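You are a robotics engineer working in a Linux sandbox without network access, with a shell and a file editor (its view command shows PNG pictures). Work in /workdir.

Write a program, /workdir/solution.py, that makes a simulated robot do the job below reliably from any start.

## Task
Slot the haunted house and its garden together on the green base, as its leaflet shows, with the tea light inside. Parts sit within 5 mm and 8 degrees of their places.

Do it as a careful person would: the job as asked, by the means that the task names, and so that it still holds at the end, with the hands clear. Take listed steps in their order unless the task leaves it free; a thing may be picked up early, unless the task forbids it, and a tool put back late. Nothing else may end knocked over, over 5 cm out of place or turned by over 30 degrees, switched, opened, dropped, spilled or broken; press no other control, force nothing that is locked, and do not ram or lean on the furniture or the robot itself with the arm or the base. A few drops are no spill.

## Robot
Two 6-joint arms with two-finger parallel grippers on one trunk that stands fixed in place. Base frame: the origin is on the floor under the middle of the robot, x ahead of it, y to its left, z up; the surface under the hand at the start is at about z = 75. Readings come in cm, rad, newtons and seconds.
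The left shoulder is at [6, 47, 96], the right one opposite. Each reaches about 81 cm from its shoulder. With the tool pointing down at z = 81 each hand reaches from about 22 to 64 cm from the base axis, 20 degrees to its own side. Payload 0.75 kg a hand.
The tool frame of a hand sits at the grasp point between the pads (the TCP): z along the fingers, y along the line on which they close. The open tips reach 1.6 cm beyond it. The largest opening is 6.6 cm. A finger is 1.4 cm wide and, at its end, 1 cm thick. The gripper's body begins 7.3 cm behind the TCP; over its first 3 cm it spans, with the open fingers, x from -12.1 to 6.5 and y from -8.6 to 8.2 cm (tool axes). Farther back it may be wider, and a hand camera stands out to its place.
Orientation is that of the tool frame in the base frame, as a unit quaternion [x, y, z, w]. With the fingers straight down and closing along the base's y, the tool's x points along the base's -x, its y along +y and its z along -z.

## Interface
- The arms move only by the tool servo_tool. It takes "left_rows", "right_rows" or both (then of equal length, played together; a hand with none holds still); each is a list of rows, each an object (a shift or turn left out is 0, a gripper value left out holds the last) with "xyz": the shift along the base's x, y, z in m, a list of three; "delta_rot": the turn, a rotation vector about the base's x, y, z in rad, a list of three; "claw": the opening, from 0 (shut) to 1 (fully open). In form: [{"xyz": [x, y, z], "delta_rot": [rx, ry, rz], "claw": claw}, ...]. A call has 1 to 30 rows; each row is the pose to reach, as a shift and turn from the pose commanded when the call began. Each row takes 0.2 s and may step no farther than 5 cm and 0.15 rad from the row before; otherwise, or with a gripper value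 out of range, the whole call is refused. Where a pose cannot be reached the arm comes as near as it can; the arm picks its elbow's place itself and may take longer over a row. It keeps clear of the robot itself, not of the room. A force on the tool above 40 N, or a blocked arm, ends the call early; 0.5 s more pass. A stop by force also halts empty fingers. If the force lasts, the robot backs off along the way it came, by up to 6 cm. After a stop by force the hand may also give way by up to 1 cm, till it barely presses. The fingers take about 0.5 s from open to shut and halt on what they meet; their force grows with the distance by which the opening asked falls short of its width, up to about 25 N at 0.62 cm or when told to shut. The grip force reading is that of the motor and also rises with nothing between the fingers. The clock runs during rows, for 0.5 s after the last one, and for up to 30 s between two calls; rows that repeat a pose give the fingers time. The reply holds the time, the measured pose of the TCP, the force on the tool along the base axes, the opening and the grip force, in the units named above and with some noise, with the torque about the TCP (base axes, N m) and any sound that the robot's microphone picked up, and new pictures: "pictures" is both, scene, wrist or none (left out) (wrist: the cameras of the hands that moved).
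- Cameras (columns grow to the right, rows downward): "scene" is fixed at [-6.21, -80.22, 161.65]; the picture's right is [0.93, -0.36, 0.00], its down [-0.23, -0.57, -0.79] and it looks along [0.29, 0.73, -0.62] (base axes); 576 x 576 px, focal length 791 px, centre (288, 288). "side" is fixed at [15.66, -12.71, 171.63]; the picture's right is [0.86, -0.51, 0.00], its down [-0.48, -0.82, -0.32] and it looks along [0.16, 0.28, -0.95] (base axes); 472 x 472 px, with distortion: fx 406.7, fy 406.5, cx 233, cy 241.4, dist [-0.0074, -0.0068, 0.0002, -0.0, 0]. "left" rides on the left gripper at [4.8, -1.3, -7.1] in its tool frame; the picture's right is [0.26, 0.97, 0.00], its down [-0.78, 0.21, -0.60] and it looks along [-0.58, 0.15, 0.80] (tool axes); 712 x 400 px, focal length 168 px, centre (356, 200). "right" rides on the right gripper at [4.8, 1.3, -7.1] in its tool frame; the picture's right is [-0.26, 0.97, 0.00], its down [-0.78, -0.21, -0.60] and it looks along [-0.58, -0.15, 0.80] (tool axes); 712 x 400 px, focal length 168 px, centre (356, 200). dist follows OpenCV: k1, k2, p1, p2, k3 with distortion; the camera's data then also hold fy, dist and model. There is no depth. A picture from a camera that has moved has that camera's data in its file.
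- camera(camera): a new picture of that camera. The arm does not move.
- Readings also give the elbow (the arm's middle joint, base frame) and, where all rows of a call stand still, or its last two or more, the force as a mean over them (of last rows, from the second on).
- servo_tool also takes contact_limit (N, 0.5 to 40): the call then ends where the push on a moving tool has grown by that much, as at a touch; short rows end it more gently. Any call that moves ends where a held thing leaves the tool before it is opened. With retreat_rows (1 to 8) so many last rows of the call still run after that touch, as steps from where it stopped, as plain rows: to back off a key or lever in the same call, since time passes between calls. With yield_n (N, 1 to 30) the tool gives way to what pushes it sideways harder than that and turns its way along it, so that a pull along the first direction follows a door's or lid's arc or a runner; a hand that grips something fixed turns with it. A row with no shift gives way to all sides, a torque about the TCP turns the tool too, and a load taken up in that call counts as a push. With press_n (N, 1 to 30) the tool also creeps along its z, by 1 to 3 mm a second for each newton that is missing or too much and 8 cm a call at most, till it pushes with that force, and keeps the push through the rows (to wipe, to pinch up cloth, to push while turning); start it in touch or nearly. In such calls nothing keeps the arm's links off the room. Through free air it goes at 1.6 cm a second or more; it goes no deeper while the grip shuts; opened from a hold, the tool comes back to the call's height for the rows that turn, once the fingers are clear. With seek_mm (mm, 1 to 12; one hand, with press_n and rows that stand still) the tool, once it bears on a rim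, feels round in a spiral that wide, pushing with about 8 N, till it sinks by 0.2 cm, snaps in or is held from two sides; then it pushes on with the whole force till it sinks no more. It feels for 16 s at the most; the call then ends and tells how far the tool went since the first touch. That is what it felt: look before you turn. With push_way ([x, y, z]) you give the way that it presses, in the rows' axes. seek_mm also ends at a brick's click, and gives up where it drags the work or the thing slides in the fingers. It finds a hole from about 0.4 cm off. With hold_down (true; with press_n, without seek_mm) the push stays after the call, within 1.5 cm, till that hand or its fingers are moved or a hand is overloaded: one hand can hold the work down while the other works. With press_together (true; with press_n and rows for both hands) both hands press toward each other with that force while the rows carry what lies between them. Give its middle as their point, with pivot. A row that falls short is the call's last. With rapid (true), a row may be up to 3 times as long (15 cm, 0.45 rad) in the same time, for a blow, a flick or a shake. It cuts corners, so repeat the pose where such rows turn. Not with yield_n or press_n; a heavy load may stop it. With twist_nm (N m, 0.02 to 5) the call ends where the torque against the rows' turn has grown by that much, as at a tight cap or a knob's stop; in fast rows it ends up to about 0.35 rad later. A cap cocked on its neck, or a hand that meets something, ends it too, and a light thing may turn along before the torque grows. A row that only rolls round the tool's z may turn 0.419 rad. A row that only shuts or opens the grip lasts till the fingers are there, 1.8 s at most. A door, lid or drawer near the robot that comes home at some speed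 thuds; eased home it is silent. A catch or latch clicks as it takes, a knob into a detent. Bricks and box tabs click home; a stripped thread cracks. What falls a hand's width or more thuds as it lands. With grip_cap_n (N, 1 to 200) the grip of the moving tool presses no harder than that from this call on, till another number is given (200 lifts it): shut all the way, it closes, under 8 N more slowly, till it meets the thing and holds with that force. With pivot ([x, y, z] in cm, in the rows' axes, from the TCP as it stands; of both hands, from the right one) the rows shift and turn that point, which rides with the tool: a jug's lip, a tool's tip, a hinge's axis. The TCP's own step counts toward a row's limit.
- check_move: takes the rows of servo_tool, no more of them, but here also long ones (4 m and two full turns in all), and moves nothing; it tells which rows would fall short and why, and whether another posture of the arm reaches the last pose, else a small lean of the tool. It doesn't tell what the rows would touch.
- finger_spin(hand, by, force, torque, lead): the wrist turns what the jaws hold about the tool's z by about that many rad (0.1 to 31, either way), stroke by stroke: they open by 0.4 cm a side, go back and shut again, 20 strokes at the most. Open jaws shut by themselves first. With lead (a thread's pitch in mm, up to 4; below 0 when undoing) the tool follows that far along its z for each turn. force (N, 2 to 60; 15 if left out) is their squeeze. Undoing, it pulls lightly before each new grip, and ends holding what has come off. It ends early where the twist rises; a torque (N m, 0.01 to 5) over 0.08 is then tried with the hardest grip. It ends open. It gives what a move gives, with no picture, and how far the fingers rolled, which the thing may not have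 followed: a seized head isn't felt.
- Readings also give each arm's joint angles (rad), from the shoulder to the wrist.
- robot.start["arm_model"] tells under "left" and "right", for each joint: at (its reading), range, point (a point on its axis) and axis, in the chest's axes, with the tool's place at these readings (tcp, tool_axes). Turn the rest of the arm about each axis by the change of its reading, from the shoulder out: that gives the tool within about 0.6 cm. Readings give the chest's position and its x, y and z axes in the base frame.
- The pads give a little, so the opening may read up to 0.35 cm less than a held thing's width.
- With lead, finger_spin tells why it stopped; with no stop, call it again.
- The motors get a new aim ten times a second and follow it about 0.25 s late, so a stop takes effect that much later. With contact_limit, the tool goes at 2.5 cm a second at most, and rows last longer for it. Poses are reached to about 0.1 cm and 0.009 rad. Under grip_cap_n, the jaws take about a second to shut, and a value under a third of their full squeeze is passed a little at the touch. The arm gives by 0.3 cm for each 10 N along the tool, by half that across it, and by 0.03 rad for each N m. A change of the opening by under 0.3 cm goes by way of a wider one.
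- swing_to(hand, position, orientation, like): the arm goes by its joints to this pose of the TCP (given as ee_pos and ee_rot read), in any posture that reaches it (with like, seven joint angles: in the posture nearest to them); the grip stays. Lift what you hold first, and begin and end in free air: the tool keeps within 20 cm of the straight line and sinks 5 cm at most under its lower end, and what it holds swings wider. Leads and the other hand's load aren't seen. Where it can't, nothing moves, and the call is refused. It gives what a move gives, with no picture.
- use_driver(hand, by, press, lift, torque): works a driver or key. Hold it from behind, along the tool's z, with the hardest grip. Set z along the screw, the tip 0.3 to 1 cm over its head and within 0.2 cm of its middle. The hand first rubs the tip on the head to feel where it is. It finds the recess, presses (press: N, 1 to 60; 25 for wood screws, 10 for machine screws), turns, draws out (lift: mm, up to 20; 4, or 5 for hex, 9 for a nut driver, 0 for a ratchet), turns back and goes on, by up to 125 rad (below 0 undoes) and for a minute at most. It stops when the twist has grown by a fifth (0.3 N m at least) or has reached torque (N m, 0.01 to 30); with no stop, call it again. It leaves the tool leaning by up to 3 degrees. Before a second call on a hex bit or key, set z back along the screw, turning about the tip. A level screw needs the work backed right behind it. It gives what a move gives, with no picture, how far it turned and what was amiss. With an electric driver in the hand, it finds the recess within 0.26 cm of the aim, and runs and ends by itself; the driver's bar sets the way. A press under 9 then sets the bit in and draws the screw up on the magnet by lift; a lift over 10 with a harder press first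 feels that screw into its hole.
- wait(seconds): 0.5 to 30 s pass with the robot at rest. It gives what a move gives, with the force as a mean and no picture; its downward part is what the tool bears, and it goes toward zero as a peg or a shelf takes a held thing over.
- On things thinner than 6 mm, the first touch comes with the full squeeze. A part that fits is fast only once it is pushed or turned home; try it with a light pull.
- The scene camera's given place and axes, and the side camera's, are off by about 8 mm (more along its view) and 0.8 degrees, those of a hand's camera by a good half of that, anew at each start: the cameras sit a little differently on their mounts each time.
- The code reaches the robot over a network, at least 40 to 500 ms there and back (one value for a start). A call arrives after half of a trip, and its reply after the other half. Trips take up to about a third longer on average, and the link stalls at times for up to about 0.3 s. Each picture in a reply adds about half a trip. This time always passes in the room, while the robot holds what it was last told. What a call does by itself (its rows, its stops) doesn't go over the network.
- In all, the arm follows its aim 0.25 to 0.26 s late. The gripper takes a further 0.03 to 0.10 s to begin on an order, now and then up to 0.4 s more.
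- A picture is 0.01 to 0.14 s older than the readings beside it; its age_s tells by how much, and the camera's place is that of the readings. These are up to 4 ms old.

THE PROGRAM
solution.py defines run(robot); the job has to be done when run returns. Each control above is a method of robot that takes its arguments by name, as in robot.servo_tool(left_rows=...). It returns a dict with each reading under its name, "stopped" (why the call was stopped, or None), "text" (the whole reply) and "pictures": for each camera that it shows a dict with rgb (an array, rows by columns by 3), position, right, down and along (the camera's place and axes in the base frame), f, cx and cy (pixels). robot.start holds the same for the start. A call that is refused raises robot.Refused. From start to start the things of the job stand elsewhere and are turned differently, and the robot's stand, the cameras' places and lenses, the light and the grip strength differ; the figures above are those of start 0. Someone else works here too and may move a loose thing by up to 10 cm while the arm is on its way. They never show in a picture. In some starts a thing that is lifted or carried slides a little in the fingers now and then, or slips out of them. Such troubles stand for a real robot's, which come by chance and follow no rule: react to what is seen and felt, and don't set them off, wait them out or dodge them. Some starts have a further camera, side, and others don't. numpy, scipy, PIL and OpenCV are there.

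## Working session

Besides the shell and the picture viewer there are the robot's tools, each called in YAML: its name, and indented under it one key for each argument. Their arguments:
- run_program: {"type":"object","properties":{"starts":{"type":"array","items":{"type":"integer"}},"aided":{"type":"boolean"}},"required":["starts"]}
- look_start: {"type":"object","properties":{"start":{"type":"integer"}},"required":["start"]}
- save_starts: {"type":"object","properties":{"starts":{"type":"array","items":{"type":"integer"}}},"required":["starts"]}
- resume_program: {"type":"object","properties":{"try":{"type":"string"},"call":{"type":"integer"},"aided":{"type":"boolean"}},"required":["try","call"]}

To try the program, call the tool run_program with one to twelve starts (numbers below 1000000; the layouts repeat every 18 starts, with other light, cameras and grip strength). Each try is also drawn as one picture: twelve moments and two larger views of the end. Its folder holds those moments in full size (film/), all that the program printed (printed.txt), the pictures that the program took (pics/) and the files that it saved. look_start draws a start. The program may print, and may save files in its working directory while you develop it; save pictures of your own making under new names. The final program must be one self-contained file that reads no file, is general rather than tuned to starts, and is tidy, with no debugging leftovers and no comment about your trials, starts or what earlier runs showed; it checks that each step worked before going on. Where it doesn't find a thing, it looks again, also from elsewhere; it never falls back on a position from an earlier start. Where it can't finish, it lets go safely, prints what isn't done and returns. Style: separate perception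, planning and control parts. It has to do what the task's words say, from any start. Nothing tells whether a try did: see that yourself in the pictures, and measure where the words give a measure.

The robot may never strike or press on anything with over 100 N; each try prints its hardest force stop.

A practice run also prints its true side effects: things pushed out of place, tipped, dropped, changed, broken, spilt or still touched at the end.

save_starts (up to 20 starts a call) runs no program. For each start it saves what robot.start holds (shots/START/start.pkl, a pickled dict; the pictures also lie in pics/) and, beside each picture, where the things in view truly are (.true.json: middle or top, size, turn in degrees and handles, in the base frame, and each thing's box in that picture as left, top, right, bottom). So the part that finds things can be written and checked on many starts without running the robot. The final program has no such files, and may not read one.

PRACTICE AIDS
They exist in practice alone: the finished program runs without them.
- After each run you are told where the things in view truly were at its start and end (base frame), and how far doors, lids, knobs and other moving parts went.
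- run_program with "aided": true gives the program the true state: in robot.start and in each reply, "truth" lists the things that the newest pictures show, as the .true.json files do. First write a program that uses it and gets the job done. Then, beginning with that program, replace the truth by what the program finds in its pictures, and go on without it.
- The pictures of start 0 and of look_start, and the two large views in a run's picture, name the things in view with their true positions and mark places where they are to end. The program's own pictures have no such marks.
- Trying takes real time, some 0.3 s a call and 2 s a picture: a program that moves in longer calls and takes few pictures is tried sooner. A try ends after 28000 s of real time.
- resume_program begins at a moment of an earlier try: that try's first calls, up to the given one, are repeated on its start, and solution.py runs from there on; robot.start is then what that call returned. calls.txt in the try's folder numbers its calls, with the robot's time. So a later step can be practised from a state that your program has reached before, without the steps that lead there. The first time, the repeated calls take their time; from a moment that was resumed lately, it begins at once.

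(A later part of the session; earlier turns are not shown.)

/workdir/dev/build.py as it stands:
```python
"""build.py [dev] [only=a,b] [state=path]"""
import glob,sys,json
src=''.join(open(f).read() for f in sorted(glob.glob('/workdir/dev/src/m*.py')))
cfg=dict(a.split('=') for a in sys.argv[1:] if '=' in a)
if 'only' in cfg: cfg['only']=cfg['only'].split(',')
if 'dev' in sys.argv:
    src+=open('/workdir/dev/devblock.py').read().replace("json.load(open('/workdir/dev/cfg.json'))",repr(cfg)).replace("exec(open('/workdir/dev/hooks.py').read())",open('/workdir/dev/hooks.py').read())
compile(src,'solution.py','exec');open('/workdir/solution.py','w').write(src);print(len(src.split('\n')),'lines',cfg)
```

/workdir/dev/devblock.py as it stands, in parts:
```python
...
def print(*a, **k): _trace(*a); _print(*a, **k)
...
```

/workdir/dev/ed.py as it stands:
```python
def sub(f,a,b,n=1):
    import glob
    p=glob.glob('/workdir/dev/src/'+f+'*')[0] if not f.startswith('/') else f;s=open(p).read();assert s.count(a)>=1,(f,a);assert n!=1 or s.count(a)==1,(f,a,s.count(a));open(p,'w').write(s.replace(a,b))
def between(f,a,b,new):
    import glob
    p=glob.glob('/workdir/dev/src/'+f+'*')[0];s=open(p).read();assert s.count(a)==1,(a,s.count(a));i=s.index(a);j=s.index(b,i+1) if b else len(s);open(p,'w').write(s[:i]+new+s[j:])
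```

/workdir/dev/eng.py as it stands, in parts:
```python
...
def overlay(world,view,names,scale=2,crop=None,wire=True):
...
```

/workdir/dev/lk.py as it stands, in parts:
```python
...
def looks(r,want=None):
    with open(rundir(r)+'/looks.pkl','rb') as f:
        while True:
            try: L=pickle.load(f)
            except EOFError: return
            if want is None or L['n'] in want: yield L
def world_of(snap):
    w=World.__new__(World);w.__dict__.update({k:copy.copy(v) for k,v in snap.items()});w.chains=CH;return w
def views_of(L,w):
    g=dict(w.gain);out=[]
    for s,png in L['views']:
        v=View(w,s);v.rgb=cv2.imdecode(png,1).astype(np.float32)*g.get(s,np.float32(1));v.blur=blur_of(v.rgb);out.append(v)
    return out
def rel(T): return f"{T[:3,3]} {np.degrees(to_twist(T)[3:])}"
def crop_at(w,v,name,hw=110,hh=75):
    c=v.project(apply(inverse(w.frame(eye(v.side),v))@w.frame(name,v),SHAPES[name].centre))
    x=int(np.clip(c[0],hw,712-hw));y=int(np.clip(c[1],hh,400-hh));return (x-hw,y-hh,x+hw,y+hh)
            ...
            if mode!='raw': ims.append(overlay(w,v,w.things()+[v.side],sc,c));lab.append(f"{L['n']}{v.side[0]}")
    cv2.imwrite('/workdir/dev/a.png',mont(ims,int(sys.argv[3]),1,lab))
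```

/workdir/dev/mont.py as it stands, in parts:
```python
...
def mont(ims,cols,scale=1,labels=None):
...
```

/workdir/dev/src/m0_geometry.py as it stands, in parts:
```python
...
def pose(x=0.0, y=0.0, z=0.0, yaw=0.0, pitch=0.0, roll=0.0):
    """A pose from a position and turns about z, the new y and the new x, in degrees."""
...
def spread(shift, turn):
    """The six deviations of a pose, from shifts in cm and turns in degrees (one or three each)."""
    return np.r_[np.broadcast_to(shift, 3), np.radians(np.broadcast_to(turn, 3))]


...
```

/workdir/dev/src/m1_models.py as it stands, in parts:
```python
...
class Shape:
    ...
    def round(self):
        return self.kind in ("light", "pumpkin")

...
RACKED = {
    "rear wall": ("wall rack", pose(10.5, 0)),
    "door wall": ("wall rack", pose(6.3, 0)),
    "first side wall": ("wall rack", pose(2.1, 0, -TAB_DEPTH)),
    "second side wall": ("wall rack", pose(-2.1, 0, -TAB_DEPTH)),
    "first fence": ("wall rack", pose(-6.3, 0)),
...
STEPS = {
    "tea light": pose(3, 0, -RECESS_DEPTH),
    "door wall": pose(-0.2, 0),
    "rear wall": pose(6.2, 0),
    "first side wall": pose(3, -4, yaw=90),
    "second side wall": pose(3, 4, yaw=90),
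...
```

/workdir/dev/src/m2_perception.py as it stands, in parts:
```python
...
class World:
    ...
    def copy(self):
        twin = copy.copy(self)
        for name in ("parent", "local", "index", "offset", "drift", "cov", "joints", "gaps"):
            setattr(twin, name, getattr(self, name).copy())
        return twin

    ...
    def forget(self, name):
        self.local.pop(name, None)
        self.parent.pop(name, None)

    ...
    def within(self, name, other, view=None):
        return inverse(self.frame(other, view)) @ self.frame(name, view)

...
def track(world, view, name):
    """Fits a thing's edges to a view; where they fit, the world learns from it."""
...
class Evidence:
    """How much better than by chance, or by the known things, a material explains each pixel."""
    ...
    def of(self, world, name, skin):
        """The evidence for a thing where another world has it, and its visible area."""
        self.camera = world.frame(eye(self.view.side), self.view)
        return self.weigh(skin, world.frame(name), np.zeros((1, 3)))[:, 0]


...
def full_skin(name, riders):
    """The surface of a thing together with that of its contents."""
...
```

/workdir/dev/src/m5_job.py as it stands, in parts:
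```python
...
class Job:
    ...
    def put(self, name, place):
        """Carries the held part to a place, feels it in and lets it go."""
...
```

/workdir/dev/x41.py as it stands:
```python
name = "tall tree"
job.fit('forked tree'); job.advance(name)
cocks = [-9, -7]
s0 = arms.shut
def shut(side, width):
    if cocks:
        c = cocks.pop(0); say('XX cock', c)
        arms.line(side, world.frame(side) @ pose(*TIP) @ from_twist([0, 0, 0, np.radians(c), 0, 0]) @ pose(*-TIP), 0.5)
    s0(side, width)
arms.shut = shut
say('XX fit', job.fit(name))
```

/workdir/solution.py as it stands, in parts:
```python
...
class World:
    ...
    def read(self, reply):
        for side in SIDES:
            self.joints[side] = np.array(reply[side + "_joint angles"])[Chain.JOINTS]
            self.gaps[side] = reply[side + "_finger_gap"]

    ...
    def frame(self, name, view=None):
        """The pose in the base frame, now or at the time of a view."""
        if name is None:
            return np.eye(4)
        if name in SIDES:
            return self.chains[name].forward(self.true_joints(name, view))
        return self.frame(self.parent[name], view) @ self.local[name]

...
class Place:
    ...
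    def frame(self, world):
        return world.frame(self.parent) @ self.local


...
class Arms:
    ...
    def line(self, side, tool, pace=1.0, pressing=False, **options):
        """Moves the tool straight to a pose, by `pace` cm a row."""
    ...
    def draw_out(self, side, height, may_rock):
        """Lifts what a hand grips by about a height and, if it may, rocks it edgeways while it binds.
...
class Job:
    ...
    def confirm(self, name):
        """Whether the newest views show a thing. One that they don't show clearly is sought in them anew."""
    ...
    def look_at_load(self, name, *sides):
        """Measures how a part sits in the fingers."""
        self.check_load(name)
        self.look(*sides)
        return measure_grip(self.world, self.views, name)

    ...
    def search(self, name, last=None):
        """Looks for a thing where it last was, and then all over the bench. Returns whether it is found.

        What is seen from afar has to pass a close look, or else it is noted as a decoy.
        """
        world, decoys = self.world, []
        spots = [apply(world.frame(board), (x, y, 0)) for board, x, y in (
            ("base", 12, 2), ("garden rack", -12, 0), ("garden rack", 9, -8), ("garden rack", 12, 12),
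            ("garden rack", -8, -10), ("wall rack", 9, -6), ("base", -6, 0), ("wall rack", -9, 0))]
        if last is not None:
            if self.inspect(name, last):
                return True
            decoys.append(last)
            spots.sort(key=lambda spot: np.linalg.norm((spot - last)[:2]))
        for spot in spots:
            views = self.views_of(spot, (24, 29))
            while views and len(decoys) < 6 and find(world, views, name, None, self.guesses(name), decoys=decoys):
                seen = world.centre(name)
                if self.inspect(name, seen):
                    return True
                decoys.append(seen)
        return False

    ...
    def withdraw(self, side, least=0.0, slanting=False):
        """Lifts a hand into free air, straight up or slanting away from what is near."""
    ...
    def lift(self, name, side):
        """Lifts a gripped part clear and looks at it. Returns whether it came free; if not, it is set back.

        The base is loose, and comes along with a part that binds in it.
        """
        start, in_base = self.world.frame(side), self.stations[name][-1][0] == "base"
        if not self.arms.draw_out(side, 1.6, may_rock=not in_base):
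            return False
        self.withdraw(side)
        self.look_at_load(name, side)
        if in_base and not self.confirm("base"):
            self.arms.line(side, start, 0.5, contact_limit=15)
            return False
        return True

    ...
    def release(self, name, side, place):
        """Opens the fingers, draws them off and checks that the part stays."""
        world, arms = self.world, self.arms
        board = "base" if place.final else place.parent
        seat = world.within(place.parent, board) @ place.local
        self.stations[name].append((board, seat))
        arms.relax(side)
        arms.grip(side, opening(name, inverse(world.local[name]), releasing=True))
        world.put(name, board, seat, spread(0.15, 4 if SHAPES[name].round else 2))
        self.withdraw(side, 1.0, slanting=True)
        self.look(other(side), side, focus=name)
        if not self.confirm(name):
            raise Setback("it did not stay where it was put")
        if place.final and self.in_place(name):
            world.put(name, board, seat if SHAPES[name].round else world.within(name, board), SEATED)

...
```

```bash
cd /workdir && cat > dev/v3.py <<'E'
import sys;sys.path.insert(0,'dev')
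from lk import *
name=sys.argv[3];ims=[];lab=[]
for L in looks(sys.argv[1],[int(x) for x in sys.argv[2].split(',')]):
    w=world_of(L['after'])
    for v in views_of(L,w):
        if name not in w.local: w.put(name,'base',pose(-7.4,-7.8,-1),spread(0.2,2))
        print(L['n'],L['seen'],rel(w.within(name,'base')))
        cr=crop_at(w,v,name,80,60);ims+=[overlay(w,v,[name,'base'],4,cr)];lab+=[str(L['n'])+v.side[0]]
cv2.imwrite('dev/a.png',mont(ims,3,1,lab))
E
python3 dev/v3.py 047.75 114,120,122,124,126,131,137,139,143 "tall tree"
```

```text
114 [{'left': (29, 0.64), 'base': (542, 0.36), 'wall rack': (0, 0.0), 'garden rack': (41, 0.79), 'leaflet': (122, 0.68), 'rear wall': (0, 0.0), 'door wall': (0, 0.0), 'moon': (0, 0.0), 'forked tree': (0, 0.0), 'ghost': (0, 0.0), 'gate': (0, 0.0), 'gravestone': (0, 0.0), 'bat': (0, 0.0), 'roof': (256, 0.47), 'tea light': (32, 0.64), 'first side wall': (0, 0.0), 'second side wall': (0, 0.0), 'first fence': (0, 0.0), 'second fence': (0, 0.0), 'first pumpkin': (0, 0.0), 'second pumpkin': (0, 0.0), 'right': (0, 0.0), 'tall tree': (95, 0.64)}] [-7.33 -8.9   2.04] [-10.23  -4.23  -0.44]
120 [{'left': (78, 0.87), 'base': (356, 0.79), 'wall rack': (0, 0.0), 'garden rack': (175, 0.83), 'leaflet': (46, 0.9), 'rear wall': (0, 0.0), 'door wall': (0, 0.0), 'moon': (0, 0.0), 'forked tree': (0, 0.0), 'tall tree': (20, 0.47), 'ghost': (28, 0.87), 'gate': (22, 0.79), 'gravestone': (17, 0.89), 'bat': (14, 0.78), 'roof': (192, 0.86), 'tea light': (29, 0.87), 'first side wall': (0, 0.0), 'second side wall': (0, 0.0), 'first fence': (0, 0.0), 'second fence': (0, 0.0), 'first pumpkin': (23, 0.65), 'second pumpkin': (21, 0.74), 'right': (0, 0.0)}] [-7.43 -7.65 -1.02] [-0.18  0.38 -0.28]
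122 [{'left': (83, 0.88), 'base': (478, 0.78), 'wall rack': (113, 0.79), 'garden rack': (155, 0.85), 'leaflet': (159, 0.76), 'rear wall': (71, 0.82), 'door wall': (48, 0.82), 'moon': (33, 0.71), 'forked tree': (132, 0.8), 'tall tree': (67, 0.75), 'ghost': (20, 0.85), 'gate': (22, 0.8), 'gravestone': (17, 0.9), 'bat': (14, 0.78), 'roof': (100, 0.84), 'tea light': (22, 0.78), 'first side wall': (0, 0.0), 'second side wall': (0, 0.0), 'first fence': (0, 0.0), 'second fence': (0, 0.0), 'first pumpkin': (16, 0.84), 'second pumpkin': (12, 0.73), 'right': (0, 0.0)}] [-7.41 -7.64 -1.08] [ 0.21  0.04 -0.19]
124 [{'left': (79, 0.85), 'base': (530, 0.79), 'wall rack': (149, 0.86), 'garden rack': (130, 0.79), 'leaflet': (139, 0.64), 'rear wall': (83, 0.84), 'door wall': (178, 0.8), 'moon': (40, 0.77), 'forked tree': (105, 0.84), 'tall tree': (55, 0.73), 'ghost': (26, 0.88), 'gate': (20, 0.77), 'gravestone': (15, 0.88), 'bat': (13, 0.81), 'roof': (31, 0.86), 'tea light': (18, 0.86), 'first side wall': (147, 0.74), 'second side wall': (143, 0.85), 'first fence': (0, 0.0), 'second fence': (0, 0.0), 'first pumpkin': (17, 0.76), 'second pumpkin': (0, 0.0), 'right': (0, 0.0)}] [-7.41 -7.63 -1.06] [ 0.19 -0.02 -0.11]
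126 [{'left': (72, 0.86), 'base': (408, 0.78), 'wall rack': (179, 0.8), 'garden rack': (225, 0.77), 'leaflet': (101, 0.45), 'rear wall': (292, 0.8), 'door wall': (363, 0.85), 'moon': (32, 0.82), 'forked tree': (130, 0.85), 'tall tree': (12, 0.89), 'ghost': (92, 0.87), 'gate': (78, 0.78), 'gravestone': (36, 0.91), 'bat': (32, 0.85), 'roof': (79, 0.86), 'tea light': (32, 0.85), 'first side wall': (166, 0.76), 'second side wall': (98, 0.84), 'first fence': (19, 0.86), 'second fence': (0, 0.0), 'first pumpkin': (25, 0.74), 'second pumpkin': (0, 0.0), 'right': (0, 0.0)}] [-7.4  -7.68 -1.11] [ 0.43  0.11 -0.09]
131 [{'right': (68, 0.8), 'base': (205, 0.79), 'wall rack': (66, 0.83), 'garden rack': (380, 0.82), 'leaflet': (28, 0.7), 'rear wall': (27, 0.78), 'door wall': (28, 0.74), 'moon': (71, 0.78), 'forked tree': (19, 0.78), 'tall tree': (24, 0.8), 'ghost': (93, 0.89), 'gate': (50, 0.85), 'gravestone': (31, 0.89), 'bat': (40, 0.87), 'roof': (35, 0.86), 'tea light': (7, 0.8), 'first side wall': (8, 0.81), 'second side wall': (12, 0.84), 'first fence': (16, 0.85), 'second fence': (16, 0.89), 'first pumpkin': (68, 0.81), 'second pumpkin': (55, 0.8), 'left': (12, 0.89)}] [-7.4  -7.68 -1.11] [ 0.37  0.08 -0.1 ]
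137 [{'left': (80, 0.9), 'base': (192, 0.89), 'wall rack': (213, 0.83), 'garden rack': (183, 0.71), 'leaflet': (139, 0.36), 'rear wall': (195, 0.87), 'door wall': (161, 0.82), 'moon': (173, 0.84), 'forked tree': (58, 0.83), 'tall tree': (0, 0.0), 'ghost': (0, 0.0), 'gate': (0, 0.0), 'gravestone': (0, 0.0), 'bat': (0, 0.0), 'roof': (180, 0.88), 'tea light': (46, 0.86), 'first side wall': (11, 0.83), 'second side wall': (0, 0.0), 'first fence': (0, 0.0), 'second fence': (0, 0.0), 'first pumpkin': (57, 0.74), 'second pumpkin': (0, 0.0), 'right': (0, 0.0)}] [-7.4  -7.68 -1.1 ] [ 0.38  0.07 -0.07]
139 [{'left': (76, 0.88), 'base': (344, 0.79), 'wall rack': (138, 0.84), 'garden rack': (282, 0.77), 'leaflet': (125, 0.65), 'rear wall': (14, 0.83), 'door wall': (15, 0.56), 'moon': (29, 0.58), 'forked tree': (6, 0.47), 'tall tree': (118, 0.87), 'ghost': (65, 0.89), 'gate': (105, 0.81), 'gravestone': (49, 0.83), 'bat': (37, 0.84), 'roof': (186, 0.89), 'tea light': (34, 0.86), 'first side wall': (3, 0.0), 'second side wall': (6, 0.26), 'first fence': (0, 0.0), 'second fence': (0, 0.0), 'first pumpkin': (0, 0.0), 'second pumpkin': (39, 0.73), 'right': (0, 0.0)}] [-7.4  -7.69 -1.08] [ 0.22  0.   -0.26]
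143 [{'left': (76, 0.87), 'base': (349, 0.76), 'wall rack': (62, 0.88), 'garden rack': (249, 0.85), 'leaflet': (75, 0.85), 'rear wall': (28, 0.77), 'door wall': (47, 0.77), 'moon': (25, 0.8), 'forked tree': (35, 0.78), 'tall tree': (79, 0.17), 'ghost': (101, 0.88), 'gate': (80, 0.36), 'gravestone': (33, 0.88), 'bat': (58, 0.86), 'roof': (58, 0.83), 'tea light': (0, 0.0), 'first side wall': (31, 0.74), 'second side wall': (11, 0.8), 'first fence': (0, 0.0), 'second fence': (0, 0.0), 'first pumpkin': (40, 0.79), 'second pumpkin': (0, 0.0), 'right': (0, 0.0)}] [-9.69 -8.45 -1.61] [  -5.82    0.02 -132.6 ]
```

View /workdir/dev/a.png

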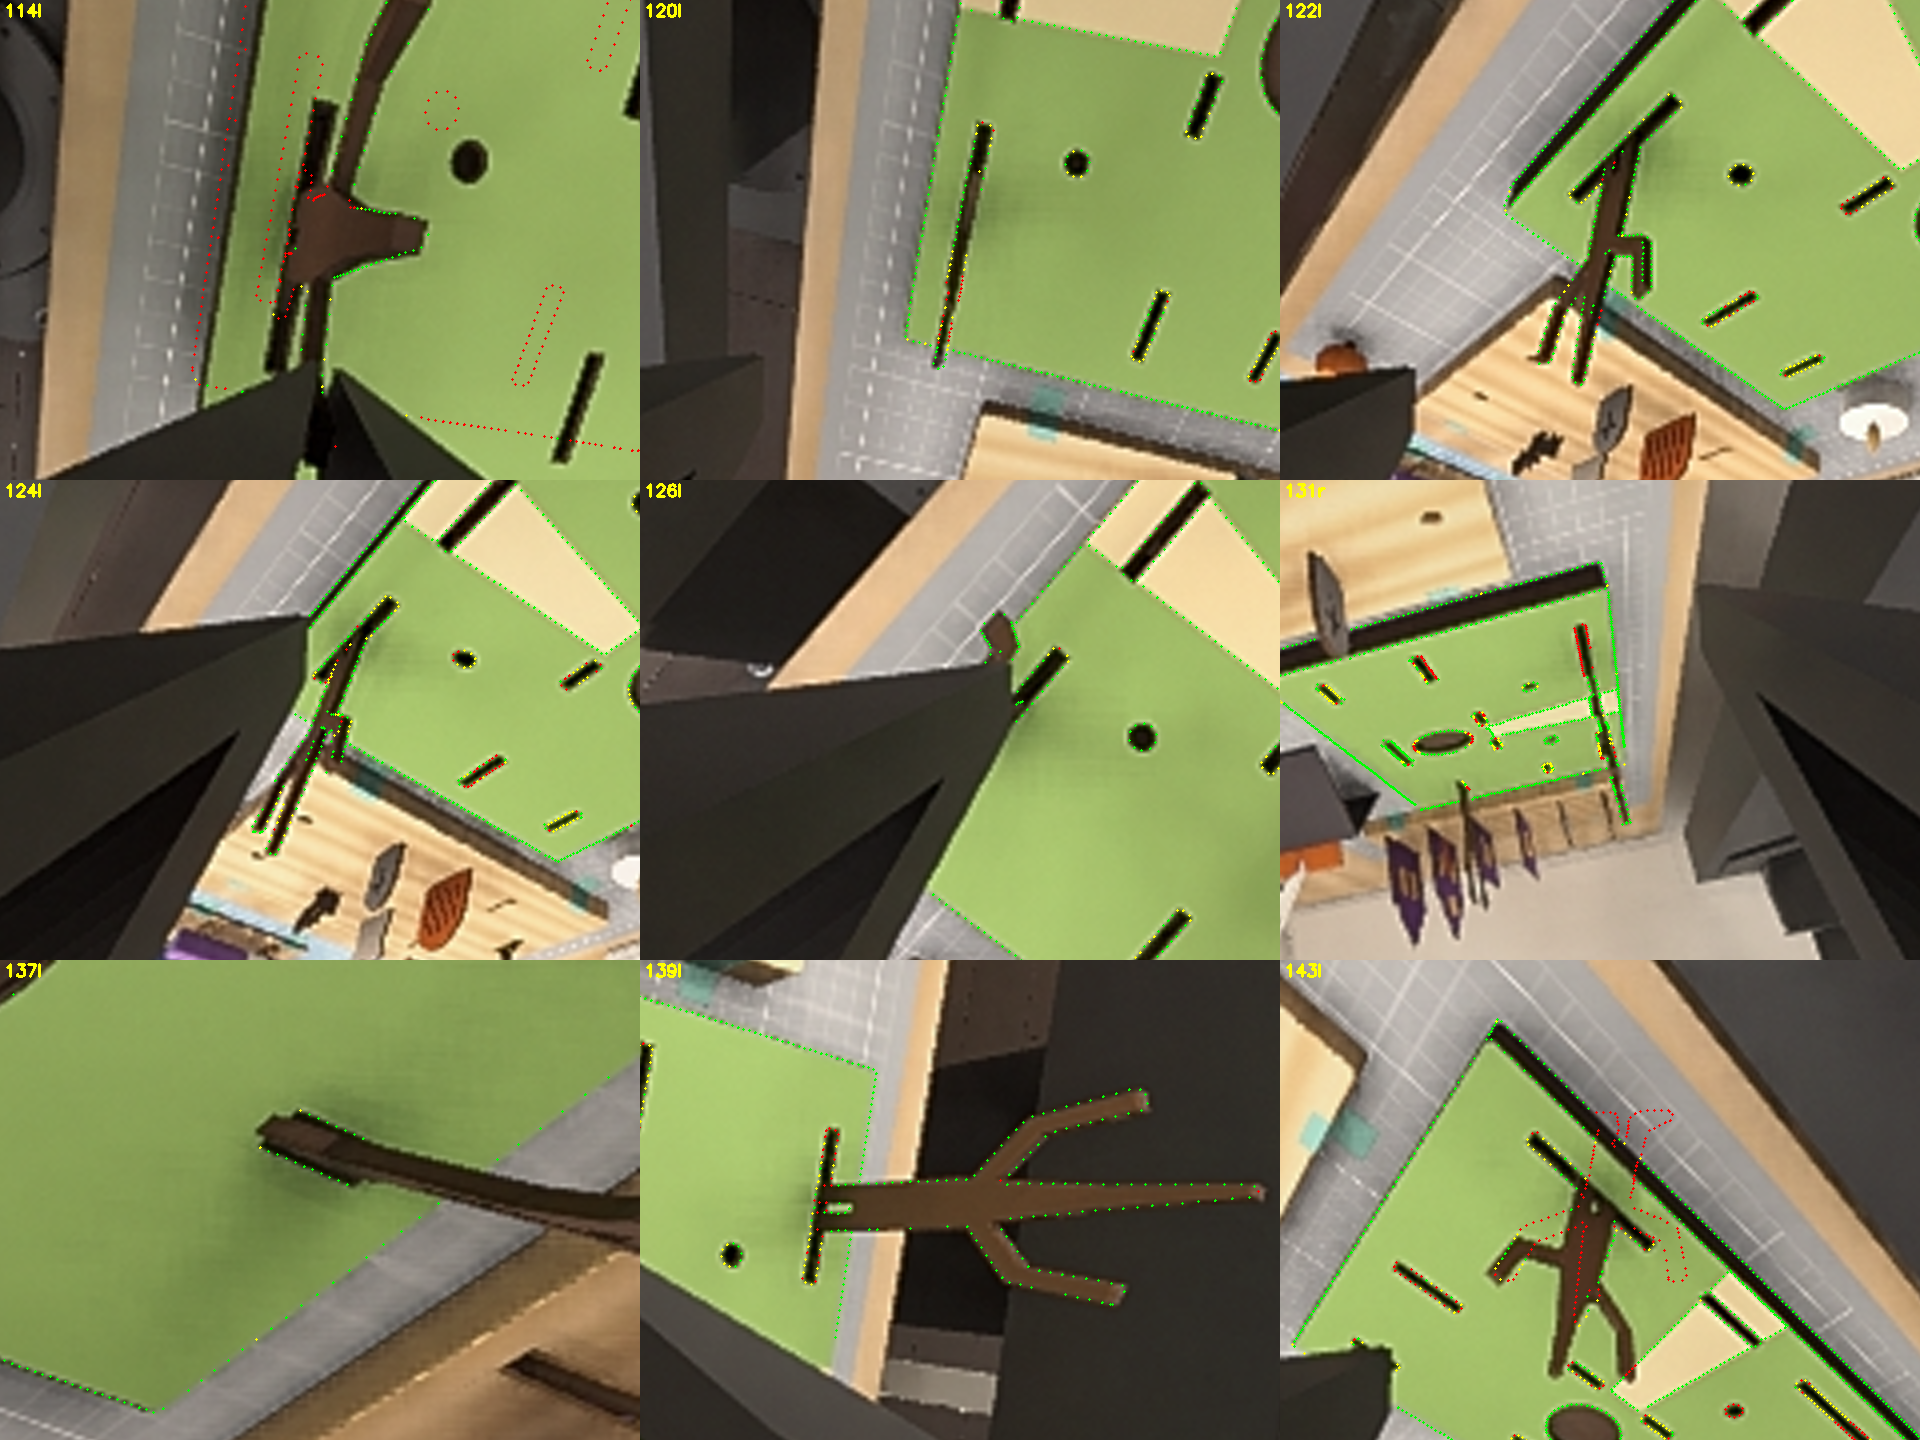

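```bash
cd /workdir && cat > dev/v4.py <<'E'
import sys;sys.path.insert(0,'dev')
from lk import *
def test(run,pair,name,guesses):
    Ls={L['n']:L for L in looks(run,pair)}
    w=world_of(Ls[pair[-1]]['after']);vs=sum((views_of(Ls[n],world_of(Ls[n]['after'])) for n in pair),[])
    blank=w.copy();blank.forget(name);ev=[Evidence(blank,v) for v in vs];skin=full_skin(name,{})
    for parent,local in guesses:
        t=blank.copy();t.put(name,parent,local,spread(0.25,3));ss=[track(t,v,name) for v in vs]
        total,area=sum(e.of(t,name,skin) for e in ev)
        print(run,pair,name,parent,[(round(s.amount),round(float(s.share),2)) for s in ss],round(total/(area+1e-9),2),round(area,1))
g=[('base',pose(-7.4,-7.8,-1)),RACKED['tall tree']]
for pair in ((120,122),(124,126),(129,131),(133,135),(137,139),(141,143),(161,163)): test('047.75',pair,'tall tree',g)
test('043.106',(571,574),'gravestone',[('base',pose(-7.4,-7.8,0)),RACKED['gravestone'],('base',STEPS['gravestone'])])
for name in ('gravestone','ghost','gate','bat','moon','first fence','forked tree'):
    for pair in ((120,122),(129,131),(137,139),(141,143)): test('047.75',pair,name,[('base',STEPS[name]),('base',pose(-7.4,7.8,0))][name=='bat':])
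E
python3 dev/v4.py
```

```text
047.75 (120, 122) tall tree base [(19, 0.44), (67, 0.75)] -0.01 20.8
047.75 (120, 122) tall tree garden rack [(40, 0.08), (33, 0.2)] -1.38 32.6
047.75 (124, 126) tall tree base [(52, 0.72), (11, 0.86)] 0.11 13.8
047.75 (124, 126) tall tree garden rack [(36, 0.21), (34, 0.18)] -1.41 24.2
047.75 (129, 131) tall tree base [(0, 0.0), (28, 0.78)] -1.18 10.5
047.75 (129, 131) tall tree garden rack [(32, 0.03), (92, 0.12)] -1.46 25.7
047.75 (133, 135) tall tree base [(0, 0.0), (0, 0.0)] 0.0 0.0
047.75 (133, 135) tall tree garden rack [(0, 0.0), (0, 0.0)] -1.61 0.3
047.75 (137, 139) tall tree base [(0, 0.0), (119, 0.87)] 1.85 17.5
047.75 (137, 139) tall tree garden rack [(29, 0.17), (13, 0.26)] -1.05 5.5
047.75 (141, 143) tall tree base [(33, 0.77), (64, 0.82)] 0.33 21.1
047.75 (141, 143) tall tree garden rack [(44, 0.1), (94, 0.02)] -1.45 22.2
047.75 (161, 163) tall tree base [(29, 0.52), (79, 0.86)] 0.86 24.2
047.75 (161, 163) tall tree garden rack [(38, 0.12), (44, 0.09)] -1.47 28.1
043.106 (571, 574) gravestone base [(49, 0.74), (0, 0.0)] -1.04 1.6
043.106 (571, 574) gravestone garden rack [(0, 0.0), (12, 0.15)] -1.53 4.1
043.106 (571, 574) gravestone base [(23, 0.16), (52, 0.03)] -1.6 9.2
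047.75 (120, 122) gravestone base [(0, 0.0), (80, 0.0)] -1.61 7.8
047.75 (120, 122) gravestone base [(0, 0.0), (20, 0.0)] -1.61 1.0
047.75 (129, 131) gravestone base [(0, 0.0), (9, 0.51)] -1.55 2.4
047.75 (129, 131) gravestone base [(0, 0.0), (2, 0.0)] 0.0 0.0
047.75 (137, 139) gravestone base [(0, 0.0), (0, 0.0)] 0.0 0.0
047.75 (137, 139) gravestone base [(0, 0.0), (0, 0.0)] 0.0 0.0
047.75 (141, 143) gravestone base [(15, 0.09), (17, 0.05)] -1.48 10.2
047.75 (141, 143) gravestone base [(9, 0.15), (15, 0.01)] -1.61 8.0
047.75 (120, 122) ghost base [(47, 0.08), (44, 0.27)] -1.39 24.6
047.75 (120, 122) ghost base [(0, 0.0), (78, 0.01)] -1.61 4.7
047.75 (129, 131) ghost base [(50, 0.0), (34, 0.09)] -1.58 19.2
047.75 (129, 131) ghost base [(0, 0.0), (6, 0.72)] -1.03 0.0
047.75 (137, 139) ghost base [(0, 0.0), (80, 0.06)] -1.43 17.0
047.75 (137, 139) ghost base [(0, 0.0), (0, 0.0)] 0.0 0.0
047.75 (141, 143) ghost base [(10, 0.13), (39, 0.03)] -1.61 15.1
047.75 (141, 143) ghost base [(14, 0.16), (33, 0.03)] -1.61 12.7
047.75 (120, 122) gate base [(25, 0.32), (131, 0.0)] -1.58 15.3
047.75 (120, 122) gate base [(0, 0.0), (53, 0.0)] -1.61 4.3
047.75 (129, 131) gate base [(0, 0.0), (0, 0.0)] 0.0 0.0
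047.75 (129, 131) gate base [(0, 0.0), (0, 0.0)] 0.0 0.0
047.75 (137, 139) gate base [(0, 0.0), (0, 0.0)] 0.0 0.0
047.75 (137, 139) gate base [(0, 0.0), (0, 0.0)] 0.0 0.0
047.75 (141, 143) gate base [(17, 0.26), (43, 0.0)] -1.5 18.6
047.75 (141, 143) gate base [(10, 0.14), (25, 0.0)] -1.61 15.4
047.75 (120, 122) bat base [(0, 0.0), (42, 0.0)] -1.61 1.9
047.75 (129, 131) bat base [(0, 0.0), (1, 0.0)] 0.0 0.0
047.75 (137, 139) bat base [(0, 0.0), (0, 0.0)] 0.0 0.0
047.75 (141, 143) bat base [(11, 0.19), (15, 0.0)] -1.61 7.3
047.75 (120, 122) moon base [(60, 0.03), (54, 0.09)] -1.57 56.7
047.75 (120, 122) moon base [(0, 0.0), (147, 0.0)] -1.58 17.1
047.75 (129, 131) moon base [(56, 0.02), (45, 0.11)] -1.54 50.5
047.75 (129, 131) moon base [(0, 0.0), (31, 0.32)] -1.6 4.2
047.75 (137, 139) moon base [(26, 0.04), (127, 0.05)] -1.6 31.8
047.75 (137, 139) moon base [(0, 0.0), (0, 0.0)] 0.0 0.0
047.75 (141, 143) moon base [(8, 0.0), (18, 0.23)] -1.6 3.5
047.75 (141, 143) moon base [(13, 0.17), (34, 0.1)] -1.52 17.9
047.75 (120, 122) first fence base [(7, 0.0), (69, 0.11)] -1.49 14.8
047.75 (120, 122) first fence base [(4, 0.0), (83, 0.0)] -1.61 6.0
047.75 (129, 131) first fence base [(0, 0.0), (19, 0.41)] -1.61 4.0
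047.75 (129, 131) first fence base [(0, 0.0), (5, 0.77)] 0.0 0.0
047.75 (137, 139) first fence base [(0, 0.0), (95, 0.26)] -0.86 22.9
047.75 (137, 139) first fence base [(0, 0.0), (0, 0.0)] 0.0 0.0
047.75 (141, 143) first fence base [(42, 0.41), (73, 0.01)] -1.44 15.4
047.75 (141, 143) first fence base [(27, 0.28), (43, 0.0)] -1.61 18.0
047.75 (120, 122) forked tree base [(0, 0.0), (129, 0.8)] 0.92 19.8
047.75 (120, 122) forked tree base [(0, 0.0), (121, 0.01)] -1.61 7.7
047.75 (129, 131) forked tree base [(46, 0.8), (20, 0.77)] 0.01 34.4
047.75 (129, 131) forked tree base [(0, 0.0), (31, 0.43)] -1.56 5.6
047.75 (137, 139) forked tree base [(66, 0.85), (8, 0.4)] 0.11 12.0
047.75 (137, 139) forked tree base [(0, 0.0), (0, 0.0)] 0.0 0.0
047.75 (141, 143) forked tree base [(46, 0.83), (37, 0.79)] 0.16 36.6
047.75 (141, 143) forked tree base [(11, 0.15), (18, 0.07)] -1.6 17.3
```

```bash
cd /workdir && cat > dev/p61.py <<'E'
import sys;sys.path.insert(0,'dev')
from ed import *
sub('m5','''            decoys.append(last)
''','')
sub('m5','''        start, in_base = self.world.frame(side), self.stations[name][-1][0] == "base"
        if not self.arms.draw_out(side, 1.6, may_rock=not in_base):
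            return False
        self.withdraw(side)
        self.look_at_load(name, side)
        if in_base and not self.confirm("base"):
            self.arms.line(side, start, 0.5, contact_limit=15)
''','''        world, arms = self.world, self.arms
        start, in_base = world.frame(side), self.stations[name][-1][0] == "base"
        if not arms.draw_out(side, 1.6, may_rock=not in_base):
            return False
        self.withdraw(side)
        self.look_at_load(name, side)
        if in_base and not (self.confirm("base") and track(world.copy(), self.views[0], "base").clear):
            arms.line(side, start, 0.5, contact_limit=15)
''')
E
python3 dev/p61.py && python3 dev/build.py && cat > dev/names.py <<'E'
import symtable,builtins,ast,re
src=open('/workdir/solution.py').read();t=symtable.symtable(src,'s','exec')
G={s.get_name() for s in t.get_symbols() if s.is_assigned() or s.is_imported() or s.is_namespace()};used=set()
def walk(t):
    for s in t.get_symbols():
        if s.is_global() and s.is_referenced():
            used.add(s.get_name())
            if s.get_name() not in G and not hasattr(builtins,s.get_name()): print('UNDEFINED',s.get_name(),t.get_name())
        if t.get_type()=='function' and s.is_local() and s.is_assigned() and not s.is_referenced() and s.get_name()!='_' and not any(s.get_name() in c.get_identifiers() for c in t.get_children()): print('unused local',s.get_name(),t.get_name())
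    for c in t.get_children(): walk(c)
walk(t);print('unused globals',G-used)
for n in ast.walk(ast.parse(src)):
    if isinstance(n,ast.FunctionDef) and len(re.findall(r'\b'+n.name+r'\b',src))<2: print('unused def',n.name)
print('long',sum(len(l)>120 for l in src.split('\n')))
E
python3 dev/names.py; cp -r dev/src dev/bak/src15; python3 dev/build.py dev
```

```text
2708 lines {}
unused local swell lathe
unused local outline board
unused local lip slot_marks
unused local chest __init__
unused local frame scene
unused local spot rolled
unused local tool add_arm
unused local tool tops
unused local limit grips
unused local twists grips
unused local half spare_slots
unused local lowest spare_slots
unused local obstacles spare_slots
unused local rests spare_ground
unused local finger_room spare_ground
unused local reply pictures
unused local origin _send
unused local hidden review
unused globals {'FINGER', 'FINGER_ROOT', 'run', 'FINGER_TIP', 'FINGER_NECK', 'finger'}
unused def __post_init__
unused def __bool__
long 0
2843 lines {}
```

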